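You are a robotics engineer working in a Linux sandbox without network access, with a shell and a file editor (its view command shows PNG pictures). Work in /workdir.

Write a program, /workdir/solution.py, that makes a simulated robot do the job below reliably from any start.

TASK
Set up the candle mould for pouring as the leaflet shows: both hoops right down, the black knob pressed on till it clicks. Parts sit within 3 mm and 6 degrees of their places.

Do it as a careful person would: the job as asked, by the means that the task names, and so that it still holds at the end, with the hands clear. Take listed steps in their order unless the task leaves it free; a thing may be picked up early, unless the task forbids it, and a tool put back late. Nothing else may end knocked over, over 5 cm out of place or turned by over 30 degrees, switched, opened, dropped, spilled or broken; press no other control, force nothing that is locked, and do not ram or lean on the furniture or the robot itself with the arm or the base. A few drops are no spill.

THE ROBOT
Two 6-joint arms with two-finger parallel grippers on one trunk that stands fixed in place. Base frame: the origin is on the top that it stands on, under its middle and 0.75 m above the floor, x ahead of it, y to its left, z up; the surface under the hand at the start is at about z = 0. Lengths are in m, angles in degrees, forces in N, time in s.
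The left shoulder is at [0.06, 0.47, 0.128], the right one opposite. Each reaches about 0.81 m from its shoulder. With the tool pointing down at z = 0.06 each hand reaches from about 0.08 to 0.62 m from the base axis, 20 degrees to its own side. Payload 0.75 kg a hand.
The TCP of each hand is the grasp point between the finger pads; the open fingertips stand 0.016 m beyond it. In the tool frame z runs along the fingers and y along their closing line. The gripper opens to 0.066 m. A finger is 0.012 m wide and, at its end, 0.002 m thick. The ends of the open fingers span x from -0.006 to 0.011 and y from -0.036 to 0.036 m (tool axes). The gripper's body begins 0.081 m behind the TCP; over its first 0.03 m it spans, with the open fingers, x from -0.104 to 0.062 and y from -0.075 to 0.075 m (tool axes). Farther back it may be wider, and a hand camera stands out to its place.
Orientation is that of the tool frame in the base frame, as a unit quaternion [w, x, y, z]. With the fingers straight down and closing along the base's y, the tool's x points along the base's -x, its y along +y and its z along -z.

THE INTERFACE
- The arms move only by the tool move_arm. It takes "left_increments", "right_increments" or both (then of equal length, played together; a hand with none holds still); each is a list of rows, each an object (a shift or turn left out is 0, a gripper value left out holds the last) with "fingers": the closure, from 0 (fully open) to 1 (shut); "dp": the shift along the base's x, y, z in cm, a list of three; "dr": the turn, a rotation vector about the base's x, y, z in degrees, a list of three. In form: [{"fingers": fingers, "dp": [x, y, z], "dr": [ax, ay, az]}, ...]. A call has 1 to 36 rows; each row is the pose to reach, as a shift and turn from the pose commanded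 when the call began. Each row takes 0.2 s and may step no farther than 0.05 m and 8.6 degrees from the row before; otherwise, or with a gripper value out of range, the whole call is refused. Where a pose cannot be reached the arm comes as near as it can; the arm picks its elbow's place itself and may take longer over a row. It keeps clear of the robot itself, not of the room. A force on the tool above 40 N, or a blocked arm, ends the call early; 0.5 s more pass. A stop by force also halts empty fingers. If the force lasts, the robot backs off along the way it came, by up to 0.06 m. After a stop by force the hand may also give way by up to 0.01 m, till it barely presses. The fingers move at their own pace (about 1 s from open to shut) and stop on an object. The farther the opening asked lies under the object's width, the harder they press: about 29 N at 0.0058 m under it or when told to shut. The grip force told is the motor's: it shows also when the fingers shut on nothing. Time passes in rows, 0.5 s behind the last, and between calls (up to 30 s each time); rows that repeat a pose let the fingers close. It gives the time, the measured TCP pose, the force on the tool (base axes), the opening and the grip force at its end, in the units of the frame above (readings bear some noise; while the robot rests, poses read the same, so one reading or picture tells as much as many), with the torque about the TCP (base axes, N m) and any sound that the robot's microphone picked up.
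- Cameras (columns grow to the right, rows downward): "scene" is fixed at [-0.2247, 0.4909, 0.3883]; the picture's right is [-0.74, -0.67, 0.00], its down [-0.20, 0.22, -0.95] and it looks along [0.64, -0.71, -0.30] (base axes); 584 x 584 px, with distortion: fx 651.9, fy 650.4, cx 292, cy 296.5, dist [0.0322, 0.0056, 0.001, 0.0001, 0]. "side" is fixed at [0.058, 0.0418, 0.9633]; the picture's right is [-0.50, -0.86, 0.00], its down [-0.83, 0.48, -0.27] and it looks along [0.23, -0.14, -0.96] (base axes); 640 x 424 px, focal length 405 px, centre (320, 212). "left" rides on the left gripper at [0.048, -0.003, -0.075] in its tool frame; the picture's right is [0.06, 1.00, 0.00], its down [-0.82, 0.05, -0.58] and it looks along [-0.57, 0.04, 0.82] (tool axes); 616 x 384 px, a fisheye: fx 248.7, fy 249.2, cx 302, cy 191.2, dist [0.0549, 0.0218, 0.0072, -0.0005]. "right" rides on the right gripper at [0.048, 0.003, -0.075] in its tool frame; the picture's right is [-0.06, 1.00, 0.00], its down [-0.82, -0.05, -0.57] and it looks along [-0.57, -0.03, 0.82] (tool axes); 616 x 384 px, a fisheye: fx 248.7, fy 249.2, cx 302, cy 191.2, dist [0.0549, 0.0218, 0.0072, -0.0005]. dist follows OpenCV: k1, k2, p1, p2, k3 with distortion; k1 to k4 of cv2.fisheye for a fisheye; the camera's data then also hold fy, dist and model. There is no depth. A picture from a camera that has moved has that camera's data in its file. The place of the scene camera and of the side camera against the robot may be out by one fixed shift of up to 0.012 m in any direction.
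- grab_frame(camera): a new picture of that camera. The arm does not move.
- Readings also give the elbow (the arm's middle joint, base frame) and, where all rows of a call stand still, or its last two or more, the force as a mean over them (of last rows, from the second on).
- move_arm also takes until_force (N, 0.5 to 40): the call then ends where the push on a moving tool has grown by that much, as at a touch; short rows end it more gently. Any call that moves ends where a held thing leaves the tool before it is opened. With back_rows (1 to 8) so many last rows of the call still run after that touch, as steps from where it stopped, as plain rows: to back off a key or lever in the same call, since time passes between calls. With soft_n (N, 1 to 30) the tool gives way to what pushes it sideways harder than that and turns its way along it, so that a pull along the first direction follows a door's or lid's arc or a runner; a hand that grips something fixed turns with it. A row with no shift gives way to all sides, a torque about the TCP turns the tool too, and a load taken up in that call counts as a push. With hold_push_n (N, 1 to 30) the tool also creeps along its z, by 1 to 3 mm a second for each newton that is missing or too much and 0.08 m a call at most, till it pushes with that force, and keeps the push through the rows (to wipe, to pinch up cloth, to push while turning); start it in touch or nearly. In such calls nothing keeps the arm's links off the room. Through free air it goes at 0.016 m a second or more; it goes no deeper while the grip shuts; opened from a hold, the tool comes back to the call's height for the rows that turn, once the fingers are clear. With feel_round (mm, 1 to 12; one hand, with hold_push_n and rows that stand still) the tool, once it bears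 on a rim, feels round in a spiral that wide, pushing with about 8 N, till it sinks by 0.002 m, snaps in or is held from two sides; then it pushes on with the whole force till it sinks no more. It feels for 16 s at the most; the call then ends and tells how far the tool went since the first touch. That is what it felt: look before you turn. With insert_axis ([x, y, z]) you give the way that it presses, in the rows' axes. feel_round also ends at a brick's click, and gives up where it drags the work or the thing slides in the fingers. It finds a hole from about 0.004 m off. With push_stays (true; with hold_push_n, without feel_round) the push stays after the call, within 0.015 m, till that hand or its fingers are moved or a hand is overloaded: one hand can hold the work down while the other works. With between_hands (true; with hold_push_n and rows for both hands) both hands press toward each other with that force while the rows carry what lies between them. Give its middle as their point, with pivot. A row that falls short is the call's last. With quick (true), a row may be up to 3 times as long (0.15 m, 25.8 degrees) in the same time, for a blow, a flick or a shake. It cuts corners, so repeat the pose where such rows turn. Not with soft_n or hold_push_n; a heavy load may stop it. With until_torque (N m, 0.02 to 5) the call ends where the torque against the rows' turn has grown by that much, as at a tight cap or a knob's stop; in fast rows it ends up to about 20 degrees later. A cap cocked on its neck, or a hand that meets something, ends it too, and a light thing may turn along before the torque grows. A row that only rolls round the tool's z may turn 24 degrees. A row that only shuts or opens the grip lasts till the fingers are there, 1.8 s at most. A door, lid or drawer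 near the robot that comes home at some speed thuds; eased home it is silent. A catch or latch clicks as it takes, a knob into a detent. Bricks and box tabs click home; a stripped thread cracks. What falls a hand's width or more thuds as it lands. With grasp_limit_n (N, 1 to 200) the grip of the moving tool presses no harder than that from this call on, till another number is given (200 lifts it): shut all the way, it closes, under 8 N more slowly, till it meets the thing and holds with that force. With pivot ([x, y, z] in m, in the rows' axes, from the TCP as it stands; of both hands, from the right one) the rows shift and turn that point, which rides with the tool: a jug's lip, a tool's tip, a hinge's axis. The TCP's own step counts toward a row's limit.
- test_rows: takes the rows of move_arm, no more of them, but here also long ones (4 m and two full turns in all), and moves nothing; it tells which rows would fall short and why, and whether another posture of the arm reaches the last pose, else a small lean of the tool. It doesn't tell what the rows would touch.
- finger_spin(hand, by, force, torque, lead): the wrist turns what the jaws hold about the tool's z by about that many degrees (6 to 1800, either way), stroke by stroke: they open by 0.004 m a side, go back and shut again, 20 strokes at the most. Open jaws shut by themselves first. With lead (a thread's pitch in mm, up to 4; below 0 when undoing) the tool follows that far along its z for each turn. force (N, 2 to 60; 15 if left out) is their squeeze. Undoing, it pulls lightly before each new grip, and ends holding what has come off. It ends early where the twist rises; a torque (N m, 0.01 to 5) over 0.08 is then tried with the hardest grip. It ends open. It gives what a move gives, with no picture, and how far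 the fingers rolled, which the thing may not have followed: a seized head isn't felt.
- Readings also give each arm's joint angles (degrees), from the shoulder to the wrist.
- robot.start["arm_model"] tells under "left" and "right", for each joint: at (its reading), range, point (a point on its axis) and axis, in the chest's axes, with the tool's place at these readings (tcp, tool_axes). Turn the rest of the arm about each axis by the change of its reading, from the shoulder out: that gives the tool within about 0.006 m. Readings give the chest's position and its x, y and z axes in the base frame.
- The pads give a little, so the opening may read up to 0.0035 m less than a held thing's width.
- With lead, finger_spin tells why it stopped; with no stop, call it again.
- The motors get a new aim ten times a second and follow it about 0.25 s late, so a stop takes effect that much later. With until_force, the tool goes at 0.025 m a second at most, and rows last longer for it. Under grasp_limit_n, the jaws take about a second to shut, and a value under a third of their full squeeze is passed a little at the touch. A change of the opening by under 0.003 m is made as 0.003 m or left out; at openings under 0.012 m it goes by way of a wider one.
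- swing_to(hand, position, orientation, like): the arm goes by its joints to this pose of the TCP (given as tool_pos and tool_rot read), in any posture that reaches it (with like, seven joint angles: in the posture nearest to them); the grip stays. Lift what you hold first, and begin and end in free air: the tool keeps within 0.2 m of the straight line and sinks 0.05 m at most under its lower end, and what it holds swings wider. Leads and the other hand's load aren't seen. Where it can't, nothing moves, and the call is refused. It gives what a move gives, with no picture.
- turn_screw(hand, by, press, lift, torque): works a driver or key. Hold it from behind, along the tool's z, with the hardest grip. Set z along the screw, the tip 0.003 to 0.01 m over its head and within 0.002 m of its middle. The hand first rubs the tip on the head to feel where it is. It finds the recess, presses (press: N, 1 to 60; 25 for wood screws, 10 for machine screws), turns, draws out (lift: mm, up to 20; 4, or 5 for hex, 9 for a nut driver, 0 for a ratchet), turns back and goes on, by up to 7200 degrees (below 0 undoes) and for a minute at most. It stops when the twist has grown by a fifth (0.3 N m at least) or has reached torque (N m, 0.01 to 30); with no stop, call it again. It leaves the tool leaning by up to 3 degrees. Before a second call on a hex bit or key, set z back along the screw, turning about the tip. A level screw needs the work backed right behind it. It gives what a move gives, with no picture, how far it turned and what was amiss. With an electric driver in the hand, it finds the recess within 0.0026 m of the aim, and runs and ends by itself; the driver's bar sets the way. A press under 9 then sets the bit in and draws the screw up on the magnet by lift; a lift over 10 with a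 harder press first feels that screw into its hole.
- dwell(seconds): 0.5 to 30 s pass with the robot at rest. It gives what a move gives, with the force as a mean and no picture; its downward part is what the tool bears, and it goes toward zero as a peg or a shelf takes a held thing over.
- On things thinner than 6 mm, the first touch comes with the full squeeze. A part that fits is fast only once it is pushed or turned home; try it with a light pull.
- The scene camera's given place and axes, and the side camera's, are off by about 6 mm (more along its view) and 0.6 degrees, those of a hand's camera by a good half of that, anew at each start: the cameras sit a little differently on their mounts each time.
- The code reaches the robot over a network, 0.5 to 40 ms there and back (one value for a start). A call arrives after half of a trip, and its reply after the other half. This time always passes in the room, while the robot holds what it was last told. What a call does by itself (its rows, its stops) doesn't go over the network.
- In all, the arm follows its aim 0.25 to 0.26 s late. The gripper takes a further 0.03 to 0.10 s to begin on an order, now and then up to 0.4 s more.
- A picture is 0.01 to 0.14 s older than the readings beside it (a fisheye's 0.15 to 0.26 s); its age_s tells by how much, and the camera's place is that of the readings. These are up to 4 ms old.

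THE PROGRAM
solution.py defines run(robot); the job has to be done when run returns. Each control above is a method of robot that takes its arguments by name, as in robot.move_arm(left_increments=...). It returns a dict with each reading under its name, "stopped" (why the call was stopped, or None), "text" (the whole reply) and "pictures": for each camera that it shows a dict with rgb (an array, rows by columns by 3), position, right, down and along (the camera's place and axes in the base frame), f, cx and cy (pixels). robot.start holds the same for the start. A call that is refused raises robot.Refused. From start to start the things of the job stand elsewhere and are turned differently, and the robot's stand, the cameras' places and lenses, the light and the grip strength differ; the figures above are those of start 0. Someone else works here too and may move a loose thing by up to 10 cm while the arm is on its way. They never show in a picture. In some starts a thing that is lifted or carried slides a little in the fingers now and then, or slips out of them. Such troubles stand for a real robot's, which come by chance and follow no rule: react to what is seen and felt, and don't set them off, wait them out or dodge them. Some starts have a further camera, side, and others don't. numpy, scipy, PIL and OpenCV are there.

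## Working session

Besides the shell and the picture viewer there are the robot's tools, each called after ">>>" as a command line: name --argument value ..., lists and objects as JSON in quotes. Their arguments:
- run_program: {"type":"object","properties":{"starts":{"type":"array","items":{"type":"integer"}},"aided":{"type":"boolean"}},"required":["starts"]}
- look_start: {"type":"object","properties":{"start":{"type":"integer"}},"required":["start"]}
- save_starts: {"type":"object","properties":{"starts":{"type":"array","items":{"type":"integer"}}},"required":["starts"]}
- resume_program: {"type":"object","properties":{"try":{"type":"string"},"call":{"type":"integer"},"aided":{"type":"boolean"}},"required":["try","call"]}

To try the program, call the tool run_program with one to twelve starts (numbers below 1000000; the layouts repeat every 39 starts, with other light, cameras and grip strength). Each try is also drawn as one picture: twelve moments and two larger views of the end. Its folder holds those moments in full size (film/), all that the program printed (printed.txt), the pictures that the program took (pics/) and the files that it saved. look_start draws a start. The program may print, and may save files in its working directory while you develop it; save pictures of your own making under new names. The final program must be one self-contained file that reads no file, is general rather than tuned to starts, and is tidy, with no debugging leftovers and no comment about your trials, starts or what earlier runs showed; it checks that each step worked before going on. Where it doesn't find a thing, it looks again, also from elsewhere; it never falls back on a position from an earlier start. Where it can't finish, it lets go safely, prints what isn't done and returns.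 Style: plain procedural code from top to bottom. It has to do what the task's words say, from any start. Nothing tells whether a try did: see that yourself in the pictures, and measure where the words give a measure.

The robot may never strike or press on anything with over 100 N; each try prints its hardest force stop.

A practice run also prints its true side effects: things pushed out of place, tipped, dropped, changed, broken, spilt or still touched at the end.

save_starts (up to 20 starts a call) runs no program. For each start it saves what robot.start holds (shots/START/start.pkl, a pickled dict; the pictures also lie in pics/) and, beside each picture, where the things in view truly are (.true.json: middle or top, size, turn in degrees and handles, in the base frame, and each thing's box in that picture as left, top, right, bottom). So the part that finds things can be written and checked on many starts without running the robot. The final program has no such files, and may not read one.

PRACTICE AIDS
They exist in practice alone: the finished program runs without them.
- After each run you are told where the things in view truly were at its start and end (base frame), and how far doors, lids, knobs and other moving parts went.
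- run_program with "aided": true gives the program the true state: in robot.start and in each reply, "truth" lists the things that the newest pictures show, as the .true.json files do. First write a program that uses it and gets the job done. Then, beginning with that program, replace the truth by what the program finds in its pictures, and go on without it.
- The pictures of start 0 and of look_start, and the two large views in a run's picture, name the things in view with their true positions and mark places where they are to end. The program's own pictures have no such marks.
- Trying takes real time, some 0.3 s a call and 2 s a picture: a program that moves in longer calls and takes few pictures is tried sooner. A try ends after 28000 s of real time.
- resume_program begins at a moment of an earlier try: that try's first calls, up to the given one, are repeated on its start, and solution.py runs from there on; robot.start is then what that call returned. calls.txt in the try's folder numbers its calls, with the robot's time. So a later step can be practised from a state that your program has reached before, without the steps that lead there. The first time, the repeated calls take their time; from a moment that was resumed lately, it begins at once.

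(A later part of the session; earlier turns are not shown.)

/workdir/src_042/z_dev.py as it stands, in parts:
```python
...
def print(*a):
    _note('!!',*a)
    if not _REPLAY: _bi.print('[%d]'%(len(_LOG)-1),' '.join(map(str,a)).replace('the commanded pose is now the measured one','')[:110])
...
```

>>> run_program --starts '[429,624,625,626,627,628,629,630,631,632,633,634]'

```text
start 429: the program ran to its end; ended at 602 s after 251 calls; force stops 0; side effects: none; picture: runs/053_start429/film.png
truly, at the start (base frame, m): wick pin middle [0.486, -0.127, 0.087], turned 5.0 degrees; mould half middle [0.293, 0.003, 0.059], turned -43.0 degrees; mould half middle [0.254, 0.129, 0.059], turned -46.0 degrees; large hoop middle [0.222, -0.214, 0.017], turned 58.0 degrees; small hoop middle [0.319, -0.229, 0.017], turned 72.0 degrees; pouring collar middle [0.499, -0.246, 0.023], turned 115.0 degrees; centring bar middle [0.448, -0.342, 0.016], turned -111.0 degrees; wick knob middle [0.396, 0.182, 0.02], turned 13.0 degrees; mould base middle [0.365, -0.115, 0.022], turned -90.0 degrees; mould kit board middle [0.385, -0.115, 0.011], turned -90.0 degrees; mould leaflet middle [0.669, -0.105, 0.133], turned -91.0 degrees
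truly, at the end (base frame, m): wick pin middle [0.365, -0.115, 0.093], turned 22.0 degrees; mould half middle [0.366, -0.126, 0.075], turned -89.0 degrees; mould half middle [0.365, -0.103, 0.075], turned 90.0 degrees; large hoop middle [0.365, -0.114, 0.043], turned 56.0 degrees; small hoop middle [0.365, -0.115, 0.095], turned 161.0 degrees; pouring collar middle [0.366, -0.114, 0.127], turned 160.0 degrees; centring bar middle [0.365, -0.115, 0.148], turned -90.0 degrees; wick knob middle [0.365, -0.115, 0.168], turned -18.0 degrees; tea towel middle [0.421, 0.5, 0.003], its own corners [[0.536, 0.667, 0.001], [0.531, 0.665, 0.003], [0.532, 0.659, 0.004], [0.532, 0.654, 0.006]], 26% lying open
The mould is set up.

start 624: the program ran to its end; ended at 660 s after 290 calls; force stops 0; side effects: none; picture: runs/053_start624/film.png
truly, at the start (base frame, m): wick pin middle [0.486, -0.127, 0.087], turned 5.0 degrees; mould half middle [0.293, 0.003, 0.059], turned -43.0 degrees; mould half middle [0.254, 0.129, 0.059], turned -46.0 degrees; large hoop middle [0.222, -0.214, 0.017], turned 58.0 degrees; small hoop middle [0.319, -0.229, 0.017], turned 71.0 degrees; pouring collar middle [0.499, -0.246, 0.023], turned 115.0 degrees; centring bar middle [0.448, -0.342, 0.016], turned -111.0 degrees; wick knob middle [0.396, 0.182, 0.02], turned 13.0 degrees; mould base middle [0.365, -0.115, 0.022], turned -90.0 degrees; mould kit board middle [0.385, -0.115, 0.011], turned -90.0 degrees; mould leaflet middle [0.669, -0.105, 0.133], turned -91.0 degrees
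truly, at the end (base frame, m): wick pin middle [0.365, -0.115, 0.093], turned 24.0 degrees; mould half middle [0.366, -0.104, 0.075], turned 90.0 degrees; mould half middle [0.366, -0.126, 0.075], turned -90.0 degrees; large hoop middle [0.365, -0.115, 0.043], turned 57.0 degrees; small hoop middle [0.366, -0.115, 0.095], turned 158.0 degrees; pouring collar middle [0.366, -0.115, 0.127], turned 169.0 degrees; centring bar middle [0.365, -0.115, 0.148], turned -90.0 degrees; wick knob middle [0.365, -0.115, 0.168], turned -17.0 degrees; tea towel middle [0.422, 0.5, 0.003], its own corners [[0.536, 0.667, 0.001], [0.531, 0.665, 0.003], [0.532, 0.658, 0.004], [0.532, 0.654, 0.006]], 26% lying open
second half: the right arm was stopped: stopped in row 6 (right hand): the held thing left the tool; the commanded pose is now the measured one
The mould is set up.

start 625: the program ran to its end; ended at 534 s after 225 calls; force stops 0; side effects: none; picture: runs/053_start625/film.png
truly, at the start (base frame, m): wick pin middle [0.43, -0.009, 0.087], turned -45.0 degrees; mould half middle [0.286, 0.071, 0.059], turned -8.0 degrees; mould half middle [0.196, -0.203, 0.059], turned 141.0 degrees; large hoop middle [0.198, -0.299, 0.017], turned -140.0 degrees; small hoop middle [0.176, -0.39, 0.017], turned -95.0 degrees; pouring collar middle [0.436, -0.23, 0.023], turned -32.0 degrees; centring bar middle [0.436, -0.467, 0.016], turned -50.0 degrees; wick knob middle [0.407, 0.062, 0.02], turned -43.0 degrees; tea towel middle [0.372, 0.4, 0.003], its own corners [[0.486, 0.567, 0.001], [0.481, 0.565, 0.003], [0.482, 0.559, 0.004], [0.482, 0.554, 0.006]], 26% lying open; mould base middle [0.315, -0.215, 0.022], turned -90.0 degrees; mould kit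 board middle [0.335, -0.215, 0.011], turned -90.0 degrees; ball finial middle [0.41, -0.26, 0.672], turned -90.0 degrees; pillar candle middle [0.41, -0.18, 0.695], turned -90.0 degrees; candle dish middle [0.41, -0.11, 0.666], turned -90.0 degrees; lantern kit board middle [0.525, -0.215, 0.662], turned -90.0 degrees
truly, at the end (base frame, m): wick pin middle [0.315, -0.215, 0.093], turned -61.0 degrees; mould half middle [0.315, -0.226, 0.075], turned -91.0 degrees; mould half middle [0.316, -0.203, 0.075], turned 89.0 degrees; large hoop middle [0.316, -0.214, 0.043], turned 176.0 degrees; small hoop middle [0.316, -0.215, 0.095], turned -79.0 degrees; pouring collar middle [0.315, -0.215, 0.127], turned -1.0 degrees; centring bar middle [0.315, -0.215, 0.148], turned 90.0 degrees; wick knob middle [0.315, -0.215, 0.168], turned -59.0 degrees; tea towel middle [0.372, 0.4, 0.003], its own corners [[0.486, 0.567, 0.001], [0.481, 0.565, 0.003], [0.482, 0.559, 0.004], [0.482, 0.554, 0.006]], 26% lying open; mould base middle [0.315, -0.215, 0.022], turned -90.0 degrees; mould kit board middle [0.335, -0.215, 0.011], turned -90.0 degrees
The mould is set up.

start 626: the program ran to its end; ended at 574 s after 252 calls; force stops 0; side effects: none; picture: runs/053_start626/film.png
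truly, at the start (base frame, m): wick pin middle [0.342, -0.077, 0.087], turned -175.0 degrees; mould half middle [0.263, -0.062, 0.059], turned -158.0 degrees; mould half middle [0.235, 0.039, 0.059], turned 13.0 degrees; large hoop middle [0.285, -0.3, 0.017], turned -175.0 degrees; small hoop middle [0.266, -0.425, 0.017], turned -177.0 degrees; pouring collar middle [0.428, -0.269, 0.023], turned -151.0 degrees; centring bar middle [0.365, -0.483, 0.016], turned 36.0 degrees; wick knob middle [0.436, 0.116, 0.02], turned 73.0 degrees; tea towel middle [0.422, 0.45, 0.003], its own corners [[0.536, 0.617, 0.001], [0.531, 0.615, 0.003], [0.532, 0.609, 0.004], [0.532, 0.604, 0.006]], 26% lying open; mould base middle [0.365, -0.165, 0.022], turned -90.0 degrees; mould kit board middle [0.385, -0.165, 0.011], turned -90.0 degrees; ball finial middle [0.46, -0.21, 0.672], turned -90.0 degrees
truly, at the end (base frame, m): wick pin middle [0.365, -0.165, 0.093], turned -177.0 degrees; mould half middle [0.365, -0.176, 0.075], turned -89.0 degrees; mould half middle [0.365, -0.153, 0.075], turned 91.0 degrees; large hoop middle [0.365, -0.164, 0.043], turned 168.0 degrees; small hoop middle [0.365, -0.165, 0.095], turned -146.0 degrees; pouring collar middle [0.366, -0.165, 0.127], turned -61.0 degrees; centring bar middle [0.365, -0.165, 0.148], turned 91.0 degrees; wick knob middle [0.365, -0.165, 0.168], turned 43.0 degrees; tea towel middle [0.422, 0.45, 0.003], its own corners [[0.536, 0.617, 0.001], [0.531, 0.615, 0.003], [0.532, 0.609, 0.004], [0.532, 0.604, 0.006]], 26% lying open; mould base middle [0.365, -0.165, 0.022], turned -90.0 degrees; mould kit board middle [0.385, -0.165, 0.011], turned -90.0 degrees
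The mould is set up.

start 627: the program ran to its end; ended at 562 s after 240 calls; force stops 0; side effects: none; picture: runs/053_start627/film.png
truly, at the start (base frame, m): wick pin middle [0.435, -0.157, 0.087], turned 83.0 degrees; mould half middle [0.179, -0.029, 0.059], turned -88.0 degrees; mould half middle [0.178, 0.077, 0.059], turned 162.0 degrees; large hoop middle [0.175, -0.257, 0.017], turned 175.0 degrees; small hoop middle [0.232, -0.402, 0.017], turned 128.0 degrees; pouring collar middle [0.475, -0.074, 0.023], turned -166.0 degrees; centring bar middle [0.373, -0.43, 0.016], turned 30.0 degrees; wick knob middle [0.353, 0.123, 0.02], turned -122.0 degrees; tea towel middle [0.371, 0.5, 0.003], its own corners [[0.486, 0.667, 0.001], [0.481, 0.665, 0.003], [0.482, 0.659, 0.004], [0.482, 0.654, 0.006]], 26% lying open; ball finial middle [0.41, -0.16, 0.672], turned -90.0 degrees; mould base middle [0.315, -0.115, 0.022], turned -90.0 degrees; mould kit board middle [0.335, -0.115, 0.011], turned -90.0 degrees
truly, at the end (base frame, m): wick pin middle [0.315, -0.115, 0.093], turned 100.0 degrees; mould half middle [0.315, -0.127, 0.075], turned -90.0 degrees; mould half middle [0.315, -0.104, 0.075], turned 90.0 degrees; large hoop middle [0.315, -0.115, 0.043], turned 178.0 degrees; small hoop middle [0.316, -0.115, 0.095], turned 158.0 degrees; pouring collar middle [0.315, -0.116, 0.127], turned -166.0 degrees; centring bar middle [0.315, -0.115, 0.148], turned 90.0 degrees; wick knob middle [0.315, -0.115, 0.168], turned 178.0 degrees; tea towel middle [0.371, 0.5, 0.003], its own corners [[0.486, 0.667, 0.001], [0.481, 0.665, 0.003], [0.482, 0.659, 0.004], [0.482, 0.654, 0.006]], 26% lying open
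The mould is set up.

start 628: the program ran to its end; ended at 757 s after 311 calls; force stops 0; side effects: none; picture: runs/053_start628/film.png
truly, at the start (base frame, m): wick pin middle [0.419, -0.256, 0.087], turned 161.0 degrees; mould half middle [0.246, 0.01, 0.059], turned 124.0 degrees; mould half middle [0.246, 0.159, 0.059], turned -64.0 degrees; large hoop middle [0.277, -0.217, 0.017], turned 93.0 degrees; small hoop middle [0.353, -0.376, 0.017], turned 144.0 degrees; pouring collar middle [0.503, -0.304, 0.023], turned 73.0 degrees; centring bar middle [0.459, -0.421, 0.016], turned -122.0 degrees; wick knob middle [0.396, 0.186, 0.02], turned 12.0 degrees; tea towel middle [0.422, 0.5, 0.003], its own corners [[0.536, 0.667, 0.001], [0.531, 0.665, 0.003], [0.532, 0.658, 0.004], [0.532, 0.654, 0.006]], 26% lying open; mould base middle [0.365, -0.115, 0.022], turned -90.0 degrees; mould kit board middle [0.385, -0.115, 0.011], turned -90.0 degrees
truly, at the end (base frame, m): wick pin middle [0.365, -0.115, 0.093], turned 178.0 degrees; mould half middle [0.365, -0.126, 0.075], turned -90.0 degrees; mould half middle [0.365, -0.103, 0.075], turned 90.0 degrees; large hoop middle [0.365, -0.115, 0.043], turned 34.0 degrees; small hoop middle [0.365, -0.115, 0.095], turned 176.0 degrees; pouring collar middle [0.365, -0.115, 0.127], turned 122.0 degrees; centring bar middle [0.366, -0.116, 0.148], turned -92.0 degrees; wick knob middle [0.366, -0.115, 0.168], turned -32.0 degrees; tea towel middle [0.422, 0.5, 0.003], its own corners [[0.536, 0.667, 0.001], [0.531, 0.665, 0.003], [0.532, 0.658, 0.004], [0.532, 0.654, 0.006]], 26% lying open
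second half: the left arm was stopped: stopped in row 18 (left hand): the held thing left the tool; the commanded pose is now the measured one
second half: the fingers missed it
The mould is set up.

start 629: the program ran to its end; ended at 623 s after 269 calls; force stops 0; side effects: none; picture: runs/053_start629/film.png
truly, at the start (base frame, m): wick pin middle [0.488, -0.029, 0.087], turned -169.0 degrees; mould half middle [0.277, 0.102, 0.059], turned 164.0 degrees; mould half middle [0.33, 0.063, 0.059], turned 96.0 degrees; large hoop middle [0.315, -0.245, 0.017], turned -90.0 degrees; small hoop middle [0.23, -0.316, 0.017], turned 3.0 degrees; pouring collar middle [0.513, -0.196, 0.023], turned -60.0 degrees; centring bar middle [0.493, -0.37, 0.016], turned 52.0 degrees; wick knob middle [0.385, 0.119, 0.02], turned 63.0 degrees; tea towel middle [0.422, 0.5, 0.003], its own corners [[0.536, 0.667, 0.001], [0.531, 0.665, 0.003], [0.532, 0.658, 0.004], [0.532, 0.654, 0.006]], 26% lying open; mould base middle [0.365, -0.115, 0.022], turned -90.0 degrees; mould kit board middle [0.385, -0.115, 0.011], turned -90.0 degrees
truly, at the end (base frame, m): wick pin middle [0.365, -0.115, 0.093], turned -170.0 degrees; mould half middle [0.365, -0.127, 0.075], turned -90.0 degrees; mould half middle [0.365, -0.104, 0.075], turned 90.0 degrees; large hoop middle [0.365, -0.115, 0.043], turned -45.0 degrees; small hoop middle [0.365, -0.115, 0.095], turned 1.0 degrees; pouring collar middle [0.365, -0.116, 0.127], turned -90.0 degrees; centring bar middle [0.365, -0.116, 0.148], turned 91.0 degrees; wick knob middle [0.365, -0.115, 0.168], turned 18.0 degrees; tea towel middle [0.422, 0.5, 0.003], its own corners [[0.536, 0.667, 0.001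], [0.531, 0.665, 0.003], [0.532, 0.658, 0.004], [0.532, 0.654, 0.006]], 26% lying open
The mould is set up.

start 630: the program ran to its end; ended at 677 s after 275 calls; force stops 0; side effects: none; picture: runs/053_start630/film.png
truly, at the start (base frame, m): wick pin middle [0.521, 0.016, 0.087], turned 25.0 degrees; mould half middle [0.318, 0.17, 0.059], turned 142.0 degrees; mould half middle [0.233, 0.002, 0.059], turned -101.0 degrees; large hoop middle [0.237, -0.302, 0.017], turned 91.0 degrees; small hoop middle [0.314, -0.362, 0.017], turned 179.0 degrees; pouring collar middle [0.51, -0.229, 0.023], turned -155.0 degrees; centring bar middle [0.408, -0.423, 0.016], turned 145.0 degrees; wick knob middle [0.413, 0.146, 0.02], turned -54.0 degrees; tea towel middle [0.422, 0.5, 0.003], its own corners [[0.536, 0.667, 0.001], [0.531, 0.665, 0.003], [0.532, 0.658, 0.004], [0.532, 0.654, 0.006]], 26% lying open; mould base middle [0.365, -0.115, 0.022], turned -90.0 degrees; mould kit board middle [0.385, -0.115, 0.011], turned -90.0 degrees
truly, at the end (base frame, m): wick pin middle [0.364, -0.115, 0.093], turned 41.0 degrees; mould half middle [0.365, -0.127, 0.075], turned -90.0 degrees; mould half middle [0.365, -0.104, 0.075], turned 89.0 degrees; large hoop middle [0.366, -0.115, 0.043], turned 91.0 degrees; small hoop middle [0.365, -0.115, 0.095], turned -165.0 degrees; pouring collar middle [0.365, -0.115, 0.127], turned -156.0 degrees; centring bar middle [0.364, -0.115, 0.148], turned -90.0 degrees; wick knob middle [0.364, -0.115, 0.168], turned -100.0 degrees; tea towel middle [0.422, 0.5, 0.003], its own corners [[0.536, 0.667, 0.001], [0.531, 0.665, 0.003], [0.532, 0.658, 0.004], [0.532, 0.654, 0.006]], 26% lying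 open
collar: it isn't where it was
The mould is set up.

start 631: the program ran to its end; ended at 589 s after 239 calls; force stops 0; side effects: none; picture: runs/053_start631/film.png
truly, at the start (base frame, m): wick pin middle [0.487, 0.064, 0.087], turned 135.0 degrees; mould half middle [0.257, -0.131, 0.059], turned 175.0 degrees; mould half middle [0.224, 0.03, 0.059], turned 82.0 degrees; large hoop middle [0.303, -0.223, 0.017], turned 61.0 degrees; small hoop middle [0.243, -0.35, 0.017], turned -18.0 degrees; pouring collar middle [0.468, -0.222, 0.023], turned 100.0 degrees; centring bar middle [0.47, -0.398, 0.016], turned 124.0 degrees; wick knob middle [0.485, 0.149, 0.02], turned -12.0 degrees; mould base middle [0.365, -0.115, 0.022], turned -90.0 degrees; mould kit board middle [0.385, -0.115, 0.011], turned -90.0 degrees; mould leaflet middle [0.67, -0.115, 0.133], turned -90.0 degrees
truly, at the end (base frame, m): wick pin middle [0.365, -0.115, 0.093], turned 30.0 degrees; mould half middle [0.365, -0.104, 0.075], turned 90.0 degrees; mould half middle [0.365, -0.127, 0.075], turned -90.0 degrees; large hoop middle [0.365, -0.115, 0.043], turned -165.0 degrees; small hoop middle [0.365, -0.115, 0.095], turned -10.0 degrees; pouring collar middle [0.365, -0.115, 0.127], turned 130.0 degrees; centring bar middle [0.365, -0.116, 0.148], turned -90.0 degrees; wick knob middle [0.365, -0.115, 0.168], turned -42.0 degrees; tea towel middle [0.422, 0.5, 0.003], its own corners [[0.536, 0.667, 0.001], [0.531, 0.665, 0.003], [0.532, 0.658, 0.004], [0.532, 0.654, 0.006]], 26% lying open
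The mould is set up.

start 632: the program ran to its end; ended at 764 s after 315 calls; force stops 0; side effects: none; picture: runs/053_start632/film.png
truly, at the start (base frame, m): wick pin middle [0.498, 0.078, 0.087], turned 35.0 degrees; mould half middle [0.268, -0.091, 0.059], turned -31.0 degrees; mould half middle [0.343, 0.145, 0.059], turned -169.0 degrees; large hoop middle [0.239, -0.226, 0.017], turned -177.0 degrees; small hoop middle [0.223, -0.322, 0.017], turned -83.0 degrees; pouring collar middle [0.508, -0.055, 0.023], turned -27.0 degrees; centring bar middle [0.507, -0.375, 0.016], turned -115.0 degrees; wick knob middle [0.416, 0.209, 0.02], turned 41.0 degrees; mould base middle [0.365, -0.115, 0.022], turned -90.0 degrees; mould kit board middle [0.385, -0.115, 0.011], turned -90.0 degrees; mould leaflet middle [0.67, -0.115, 0.133], turned -90.0 degrees; ball finial middle [0.46, -0.16, 0.672], turned -90.0 degrees
truly, at the end (base frame, m): wick pin middle [0.364, -0.116, 0.093], turned 168.0 degrees; mould half middle [0.364, -0.104, 0.075], turned 90.0 degrees; mould half middle [0.364, -0.128, 0.075], turned -90.0 degrees; large hoop middle [0.364, -0.116, 0.043], turned -176.0 degrees; small hoop middle [0.364, -0.116, 0.095], turned -81.0 degrees; pouring collar middle [0.364, -0.116, 0.127], turned -27.0 degrees; centring bar middle [0.365, -0.115, 0.148], turned -90.0 degrees; wick knob middle [0.365, -0.116, 0.168], turned -4.0 degrees; tea towel middle [0.421, 0.5, 0.003], its own corners [[0.536, 0.667, 0.001], [0.531, 0.665, 0.003], [0.532, 0.659, 0.004], [0.532, 0.654, 0.006]], 26% lying open
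pin: it isn't on the mould
The mould is set up.

start 633: the program ran to its end; ended at 614 s after 263 calls; force stops 0; side effects: none; picture: runs/053_start633/film.png
truly, at the start (base frame, m): wick pin middle [0.474, -0.029, 0.087], turned 27.0 degrees; mould half middle [0.17, -0.085, 0.059], turned -40.0 degrees; mould half middle [0.21, 0.151, 0.059], turned -57.0 degrees; large hoop middle [0.186, -0.308, 0.017], turned 107.0 degrees; small hoop middle [0.298, -0.421, 0.017], turned -40.0 degrees; pouring collar middle [0.442, -0.266, 0.023], turned -56.0 degrees; centring bar middle [0.365, -0.34, 0.023], turned -90.0 degrees; wick knob middle [0.357, 0.128, 0.02], turned 82.0 degrees; tea towel middle [0.372, 0.5, 0.003], its own corners [[0.486, 0.667, 0.001], [0.481, 0.665, 0.003], [0.482, 0.658, 0.004], [0.482, 0.654, 0.006]], 26% lying open; mould base middle [0.315, -0.115, 0.022], turned -90.0 degrees; mould kit board middle [0.335, -0.115, 0.011], turned -90.0 degrees; mould leaflet middle [0.62, -0.115, 0.133], turned -90.0 degrees
truly, at the end (base frame, m): wick pin middle [0.315, -0.115, 0.093], turned 43.0 degrees; mould half middle [0.315, -0.127, 0.075], turned -91.0 degrees; mould half middle [0.315, -0.104, 0.075], turned 89.0 degrees; large hoop middle [0.315, -0.115, 0.043], turned 108.0 degrees; small hoop middle [0.315, -0.115, 0.095], turned -10.0 degrees; pouring collar middle [0.315, -0.116, 0.127], turned 4.0 degrees; centring bar middle [0.315, -0.116, 0.148], turned -90.0 degrees; wick knob middle [0.315, -0.115, 0.168], turned 37.0 degrees; tea towel middle [0.372, 0.5, 0.003], its own corners [[0.486, 0.667, 0.001], [0.481, 0.665, 0.003], [0.482, 0.658, 0.004], [0.482, 0.654, 0.006]], 26% lying open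; mould base middle [0.315, -0.115, 0.022], turned -90.0 degrees
small hoop: it isn't where it was
The mould is set up.

start 634: the program ran to its end; ended at 695 s after 327 calls; force stops 0; side effects: none; picture: runs/053_start634/film.png
truly, at the start (base frame, m): wick pin middle [0.36, 0.107, 0.087], turned 40.0 degrees; mould half middle [0.267, 0.096, 0.059], turned 179.0 degrees; mould half middle [0.26, -0.17, 0.059], turned -138.0 degrees; large hoop middle [0.247, -0.251, 0.017], turned -62.0 degrees; small hoop middle [0.319, -0.396, 0.017], turned -42.0 degrees; pouring collar middle [0.504, -0.294, 0.023], turned -173.0 degrees; centring bar middle [0.487, -0.407, 0.016], turned -19.0 degrees; wick knob middle [0.429, 0.167, 0.02], turned 12.0 degrees; tea towel middle [0.421, 0.5, 0.003], its own corners [[0.536, 0.667, 0.001], [0.531, 0.665, 0.003], [0.532, 0.659, 0.004], [0.532, 0.654, 0.006]], 26% lying open; mould base middle [0.365, -0.115, 0.022], turned -90.0 degrees; mould kit board middle [0.385, -0.115, 0.011], turned -90.0 degrees; thumb nut middle [0.515, -0.345, 0.667], turned -90.0 degrees; thumb nut middle [0.515, -0.29, 0.667], turned -90.0 degrees; thumb nut middle [0.515, -0.4, 0.667], turned -90.0 degrees; thumb nut middle [0.515, -0.235, 0.667], turned -90.0 degrees; ball finial middle [0.46, -0.16, 0.672], turned -90.0 degrees
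truly, at the end (base frame, m): wick pin middle [0.366, -0.115, 0.093], turned 28.0 degrees; mould half middle [0.366, -0.103, 0.075], turned 90.0 degrees; mould half middle [0.366, -0.126, 0.075], turned -90.0 degrees; large hoop middle [0.366, -0.115, 0.043], turned -61.0 degrees; small hoop middle [0.366, -0.115, 0.095], turned -12.0 degrees; pouring collar middle [0.366, -0.115, 0.127], turned -127.0 degrees; centring bar middle [0.366, -0.115, 0.148], turned 90.0 degrees; wick knob middle [0.366, -0.115, 0.168], turned -22.0 degrees; tea towel middle [0.421, 0.5, 0.003], its own corners [[0.536, 0.667, 0.001], [0.531, 0.665, 0.003], [0.532, 0.659, 0.004], [0.532, 0.654, 0.006]], 26% lying open
The mould is set up.
```

View /workdir/runs/053_start632/film.png

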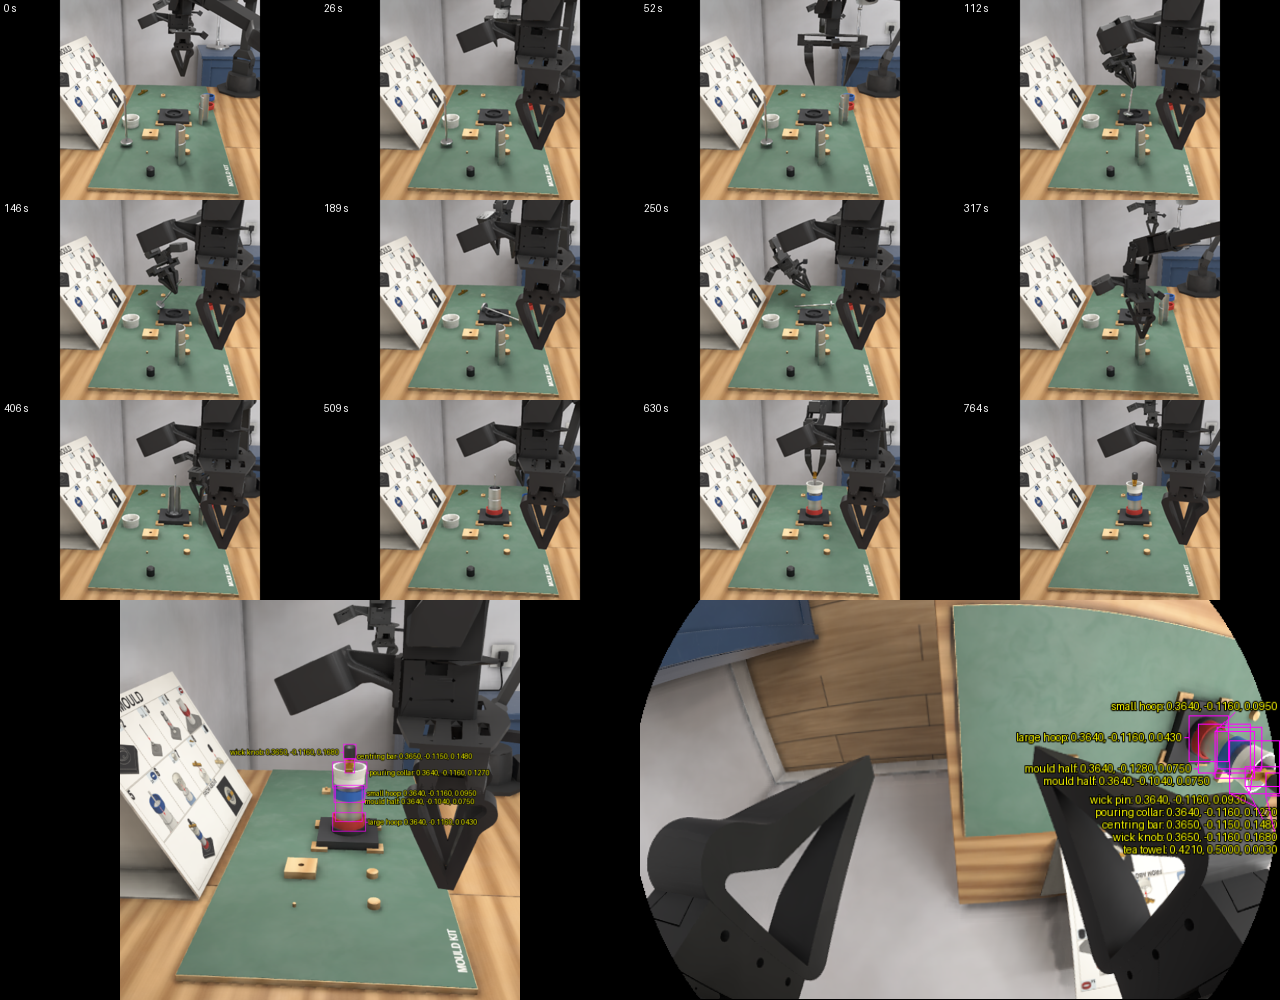

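```bash
cd /workdir; ls runs/053_start632 runs/053_start632/film; sed -n 1,110p runs/053_start632/calls.txt | cut -c1-170
```

```text
runs/053_start632:
calls.txt
film
film.png
pics
printed.txt
solution.py

runs/053_start632/film:
00_0s.png
01_26s.png
02_52s.png
03_112s.png
04_146s.png
05_189s.png
06_250s.png
07_317s.png
08_406s.png
09_509s.png
10_630s.png
11_764s.png
1 5.2 s move_arm
2 7.1 s move_arm
3 7.1 s grab_frame
4 9.6 s move_arm
5 9.7 s grab_frame
6 13.0 s move_arm
7 13.0 s grab_frame
8 16.5 s move_arm
9 16.6 s grab_frame
10 19.9 s move_arm
11 19.9 s grab_frame
12 26.1 s move_arm
13 26.1 s grab_frame
14 31.6 s move_arm
15 36.1 s move_arm
16 36.2 s grab_frame
17 38.7 s move_arm
18 38.7 s grab_frame
19 42.0 s move_arm
20 42.0 s grab_frame
21 45.2 s move_arm
22 45.2 s grab_frame
23 51.5 s move_arm
24 51.5 s grab_frame
25 56.9 s move_arm
26 93.4 s move_arm
27 93.4 s grab_frame
28 97.0 s move_arm
29 97.0 s grab_frame
30 98.7 s move_arm
31 100.2 s move_arm
32 102.1 s move_arm
33 103.8 s move_arm
34 111.8 s move_arm
35 112.8 s move_arm
36 112.8 s grab_frame
37 117.2 s move_arm
38 120.7 s move_arm
39 124.0 s move_arm
40 127.3 s move_arm
41 130.5 s move_arm
42 133.4 s move_arm
43 136.3 s move_arm
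44 139.2 s move_arm
45 140.9 s move_arm
46 143.3 s move_arm
47 143.3 s grab_frame
48 146.2 s move_arm
49 147.8 s move_arm
50 149.7 s move_arm
51 151.4 s move_arm
52 153.1 s move_arm
53 154.8 s move_arm
54 156.4 s move_arm
55 157.9 s move_arm
56 159.6 s move_arm
57 161.3 s move_arm
58 162.7 s move_arm
59 165.2 s move_arm
60 173.1 s move_arm
61 176.0 s move_arm
62 176.0 s grab_frame
63 181.9 s move_arm
64 181.9 s grab_frame
65 183.4 s move_arm
66 185.2 s move_arm
67 188.8 s move_arm
68 188.8 s grab_frame
69 192.8 s move_arm
70 192.9 s grab_frame
71 205.5 s move_arm
72 205.5 s grab_frame
73 213.4 s move_arm
74 215.9 s move_arm
75 215.9 s grab_frame
76 217.6 s move_arm
77 219.1 s move_arm
78 220.6 s move_arm
79 222.6 s move_arm
80 224.3 s move_arm
81 233.6 s move_arm
82 235.5 s move_arm
83 235.5 s grab_frame
84 238.5 s move_arm
85 240.0 s move_arm
86 241.7 s move_arm
87 243.1 s move_arm
88 245.0 s move_arm
89 250.4 s move_arm
90 250.4 s grab_frame
91 254.1 s move_arm
92 254.1 s grab_frame
93 255.7 s move_arm
94 257.1 s move_arm
95 259.0 s move_arm
96 260.7 s move_arm
97 268.7 s move_arm
98 271.6 s move_arm
99 271.6 s grab_frame
100 274.7 s move_arm
101 276.2 s move_arm
102 278.0 s move_arm
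103 279.9 s move_arm
104 281.2 s move_arm
105 283.4 s move_arm
106 291.2 s move_arm
107 295.1 s move_arm
108 295.2 s grab_frame
109 301.0 s move_arm
110 301.0 s grab_frame
```

```bash
cd /workdir/runs/053_start632; ls pics | head -60 | tr '\n' ' '; python3 - <<'PY'
from PIL import Image, ImageDraw
import glob
fs=sorted(glob.glob('pics/*.png'))
fs=[f for f in fs if 'right' in f]
print(fs[:22])
sel=fs[7:15]
W=Image.new('RGB',(616*2,384*4))
for i,f in enumerate(sel):
    im=Image.open(f).convert('RGB'); ImageDraw.Draw(im).text((5,5),f,fill=(255,255,0)); W.paste(im,((i%2)*616,(i//2)*384))
W.save('/tmp/m632.png')
W=Image.new('RGB',(584*2,584))
for i,f in enumerate(['film/03_112s.png','film/04_146s.png']):
    W.paste(Image.open(f).convert('RGB').resize((584,584)),(i*584,0))
W.save('/tmp/m632b.png')
PY
```

```text
000_left.json 000_left.png 000_right.json 000_right.png 000_scene.json 000_scene.png 000_side.json 000_side.png 004_right.json 004_right.png 006_right.json 006_right.png 009_right.json 009_right.png 011_right.json 011_right.png 014_right.json 014_right.png 017_right.json 017_right.png 021_left.json 021_left.png 024_left.json 024_left.png 026_left.json 026_left.png 029_left.json 029_left.png 032_left.json 032_left.png 037_right.json 037_right.png 039_right.json 039_right.png 048_right.json 048_right.png 062_right.json 062_right.png 081_right.json 081_right.png 083_right.json 083_right.png 088_right.json 088_right.png 090_right.json 090_right.png 093_right.json 093_right.png 096_right.json 096_right.png 106_right.json 106_right.png 114_right.json 114_right.png 116_right.json 116_right.png 124_right.json 124_right.png 134_right.json 134_right.png ['pics/000_right.png', 'pics/004_right.png', 'pics/006_right.png', 'pics/009_right.png', 'pics/011_right.png', 'pics/014_right.png',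 'pics/017_right.png', 'pics/037_right.png', 'pics/039_right.png', 'pics/048_right.png', 'pics/062_right.png', 'pics/081_right.png', 'pics/083_right.png', 'pics/088_right.png', 'pics/090_right.png', 'pics/093_right.png', 'pics/096_right.png', 'pics/106_right.png', 'pics/114_right.png', 'pics/116_right.png', 'pics/124_right.png', 'pics/134_right.png']
```

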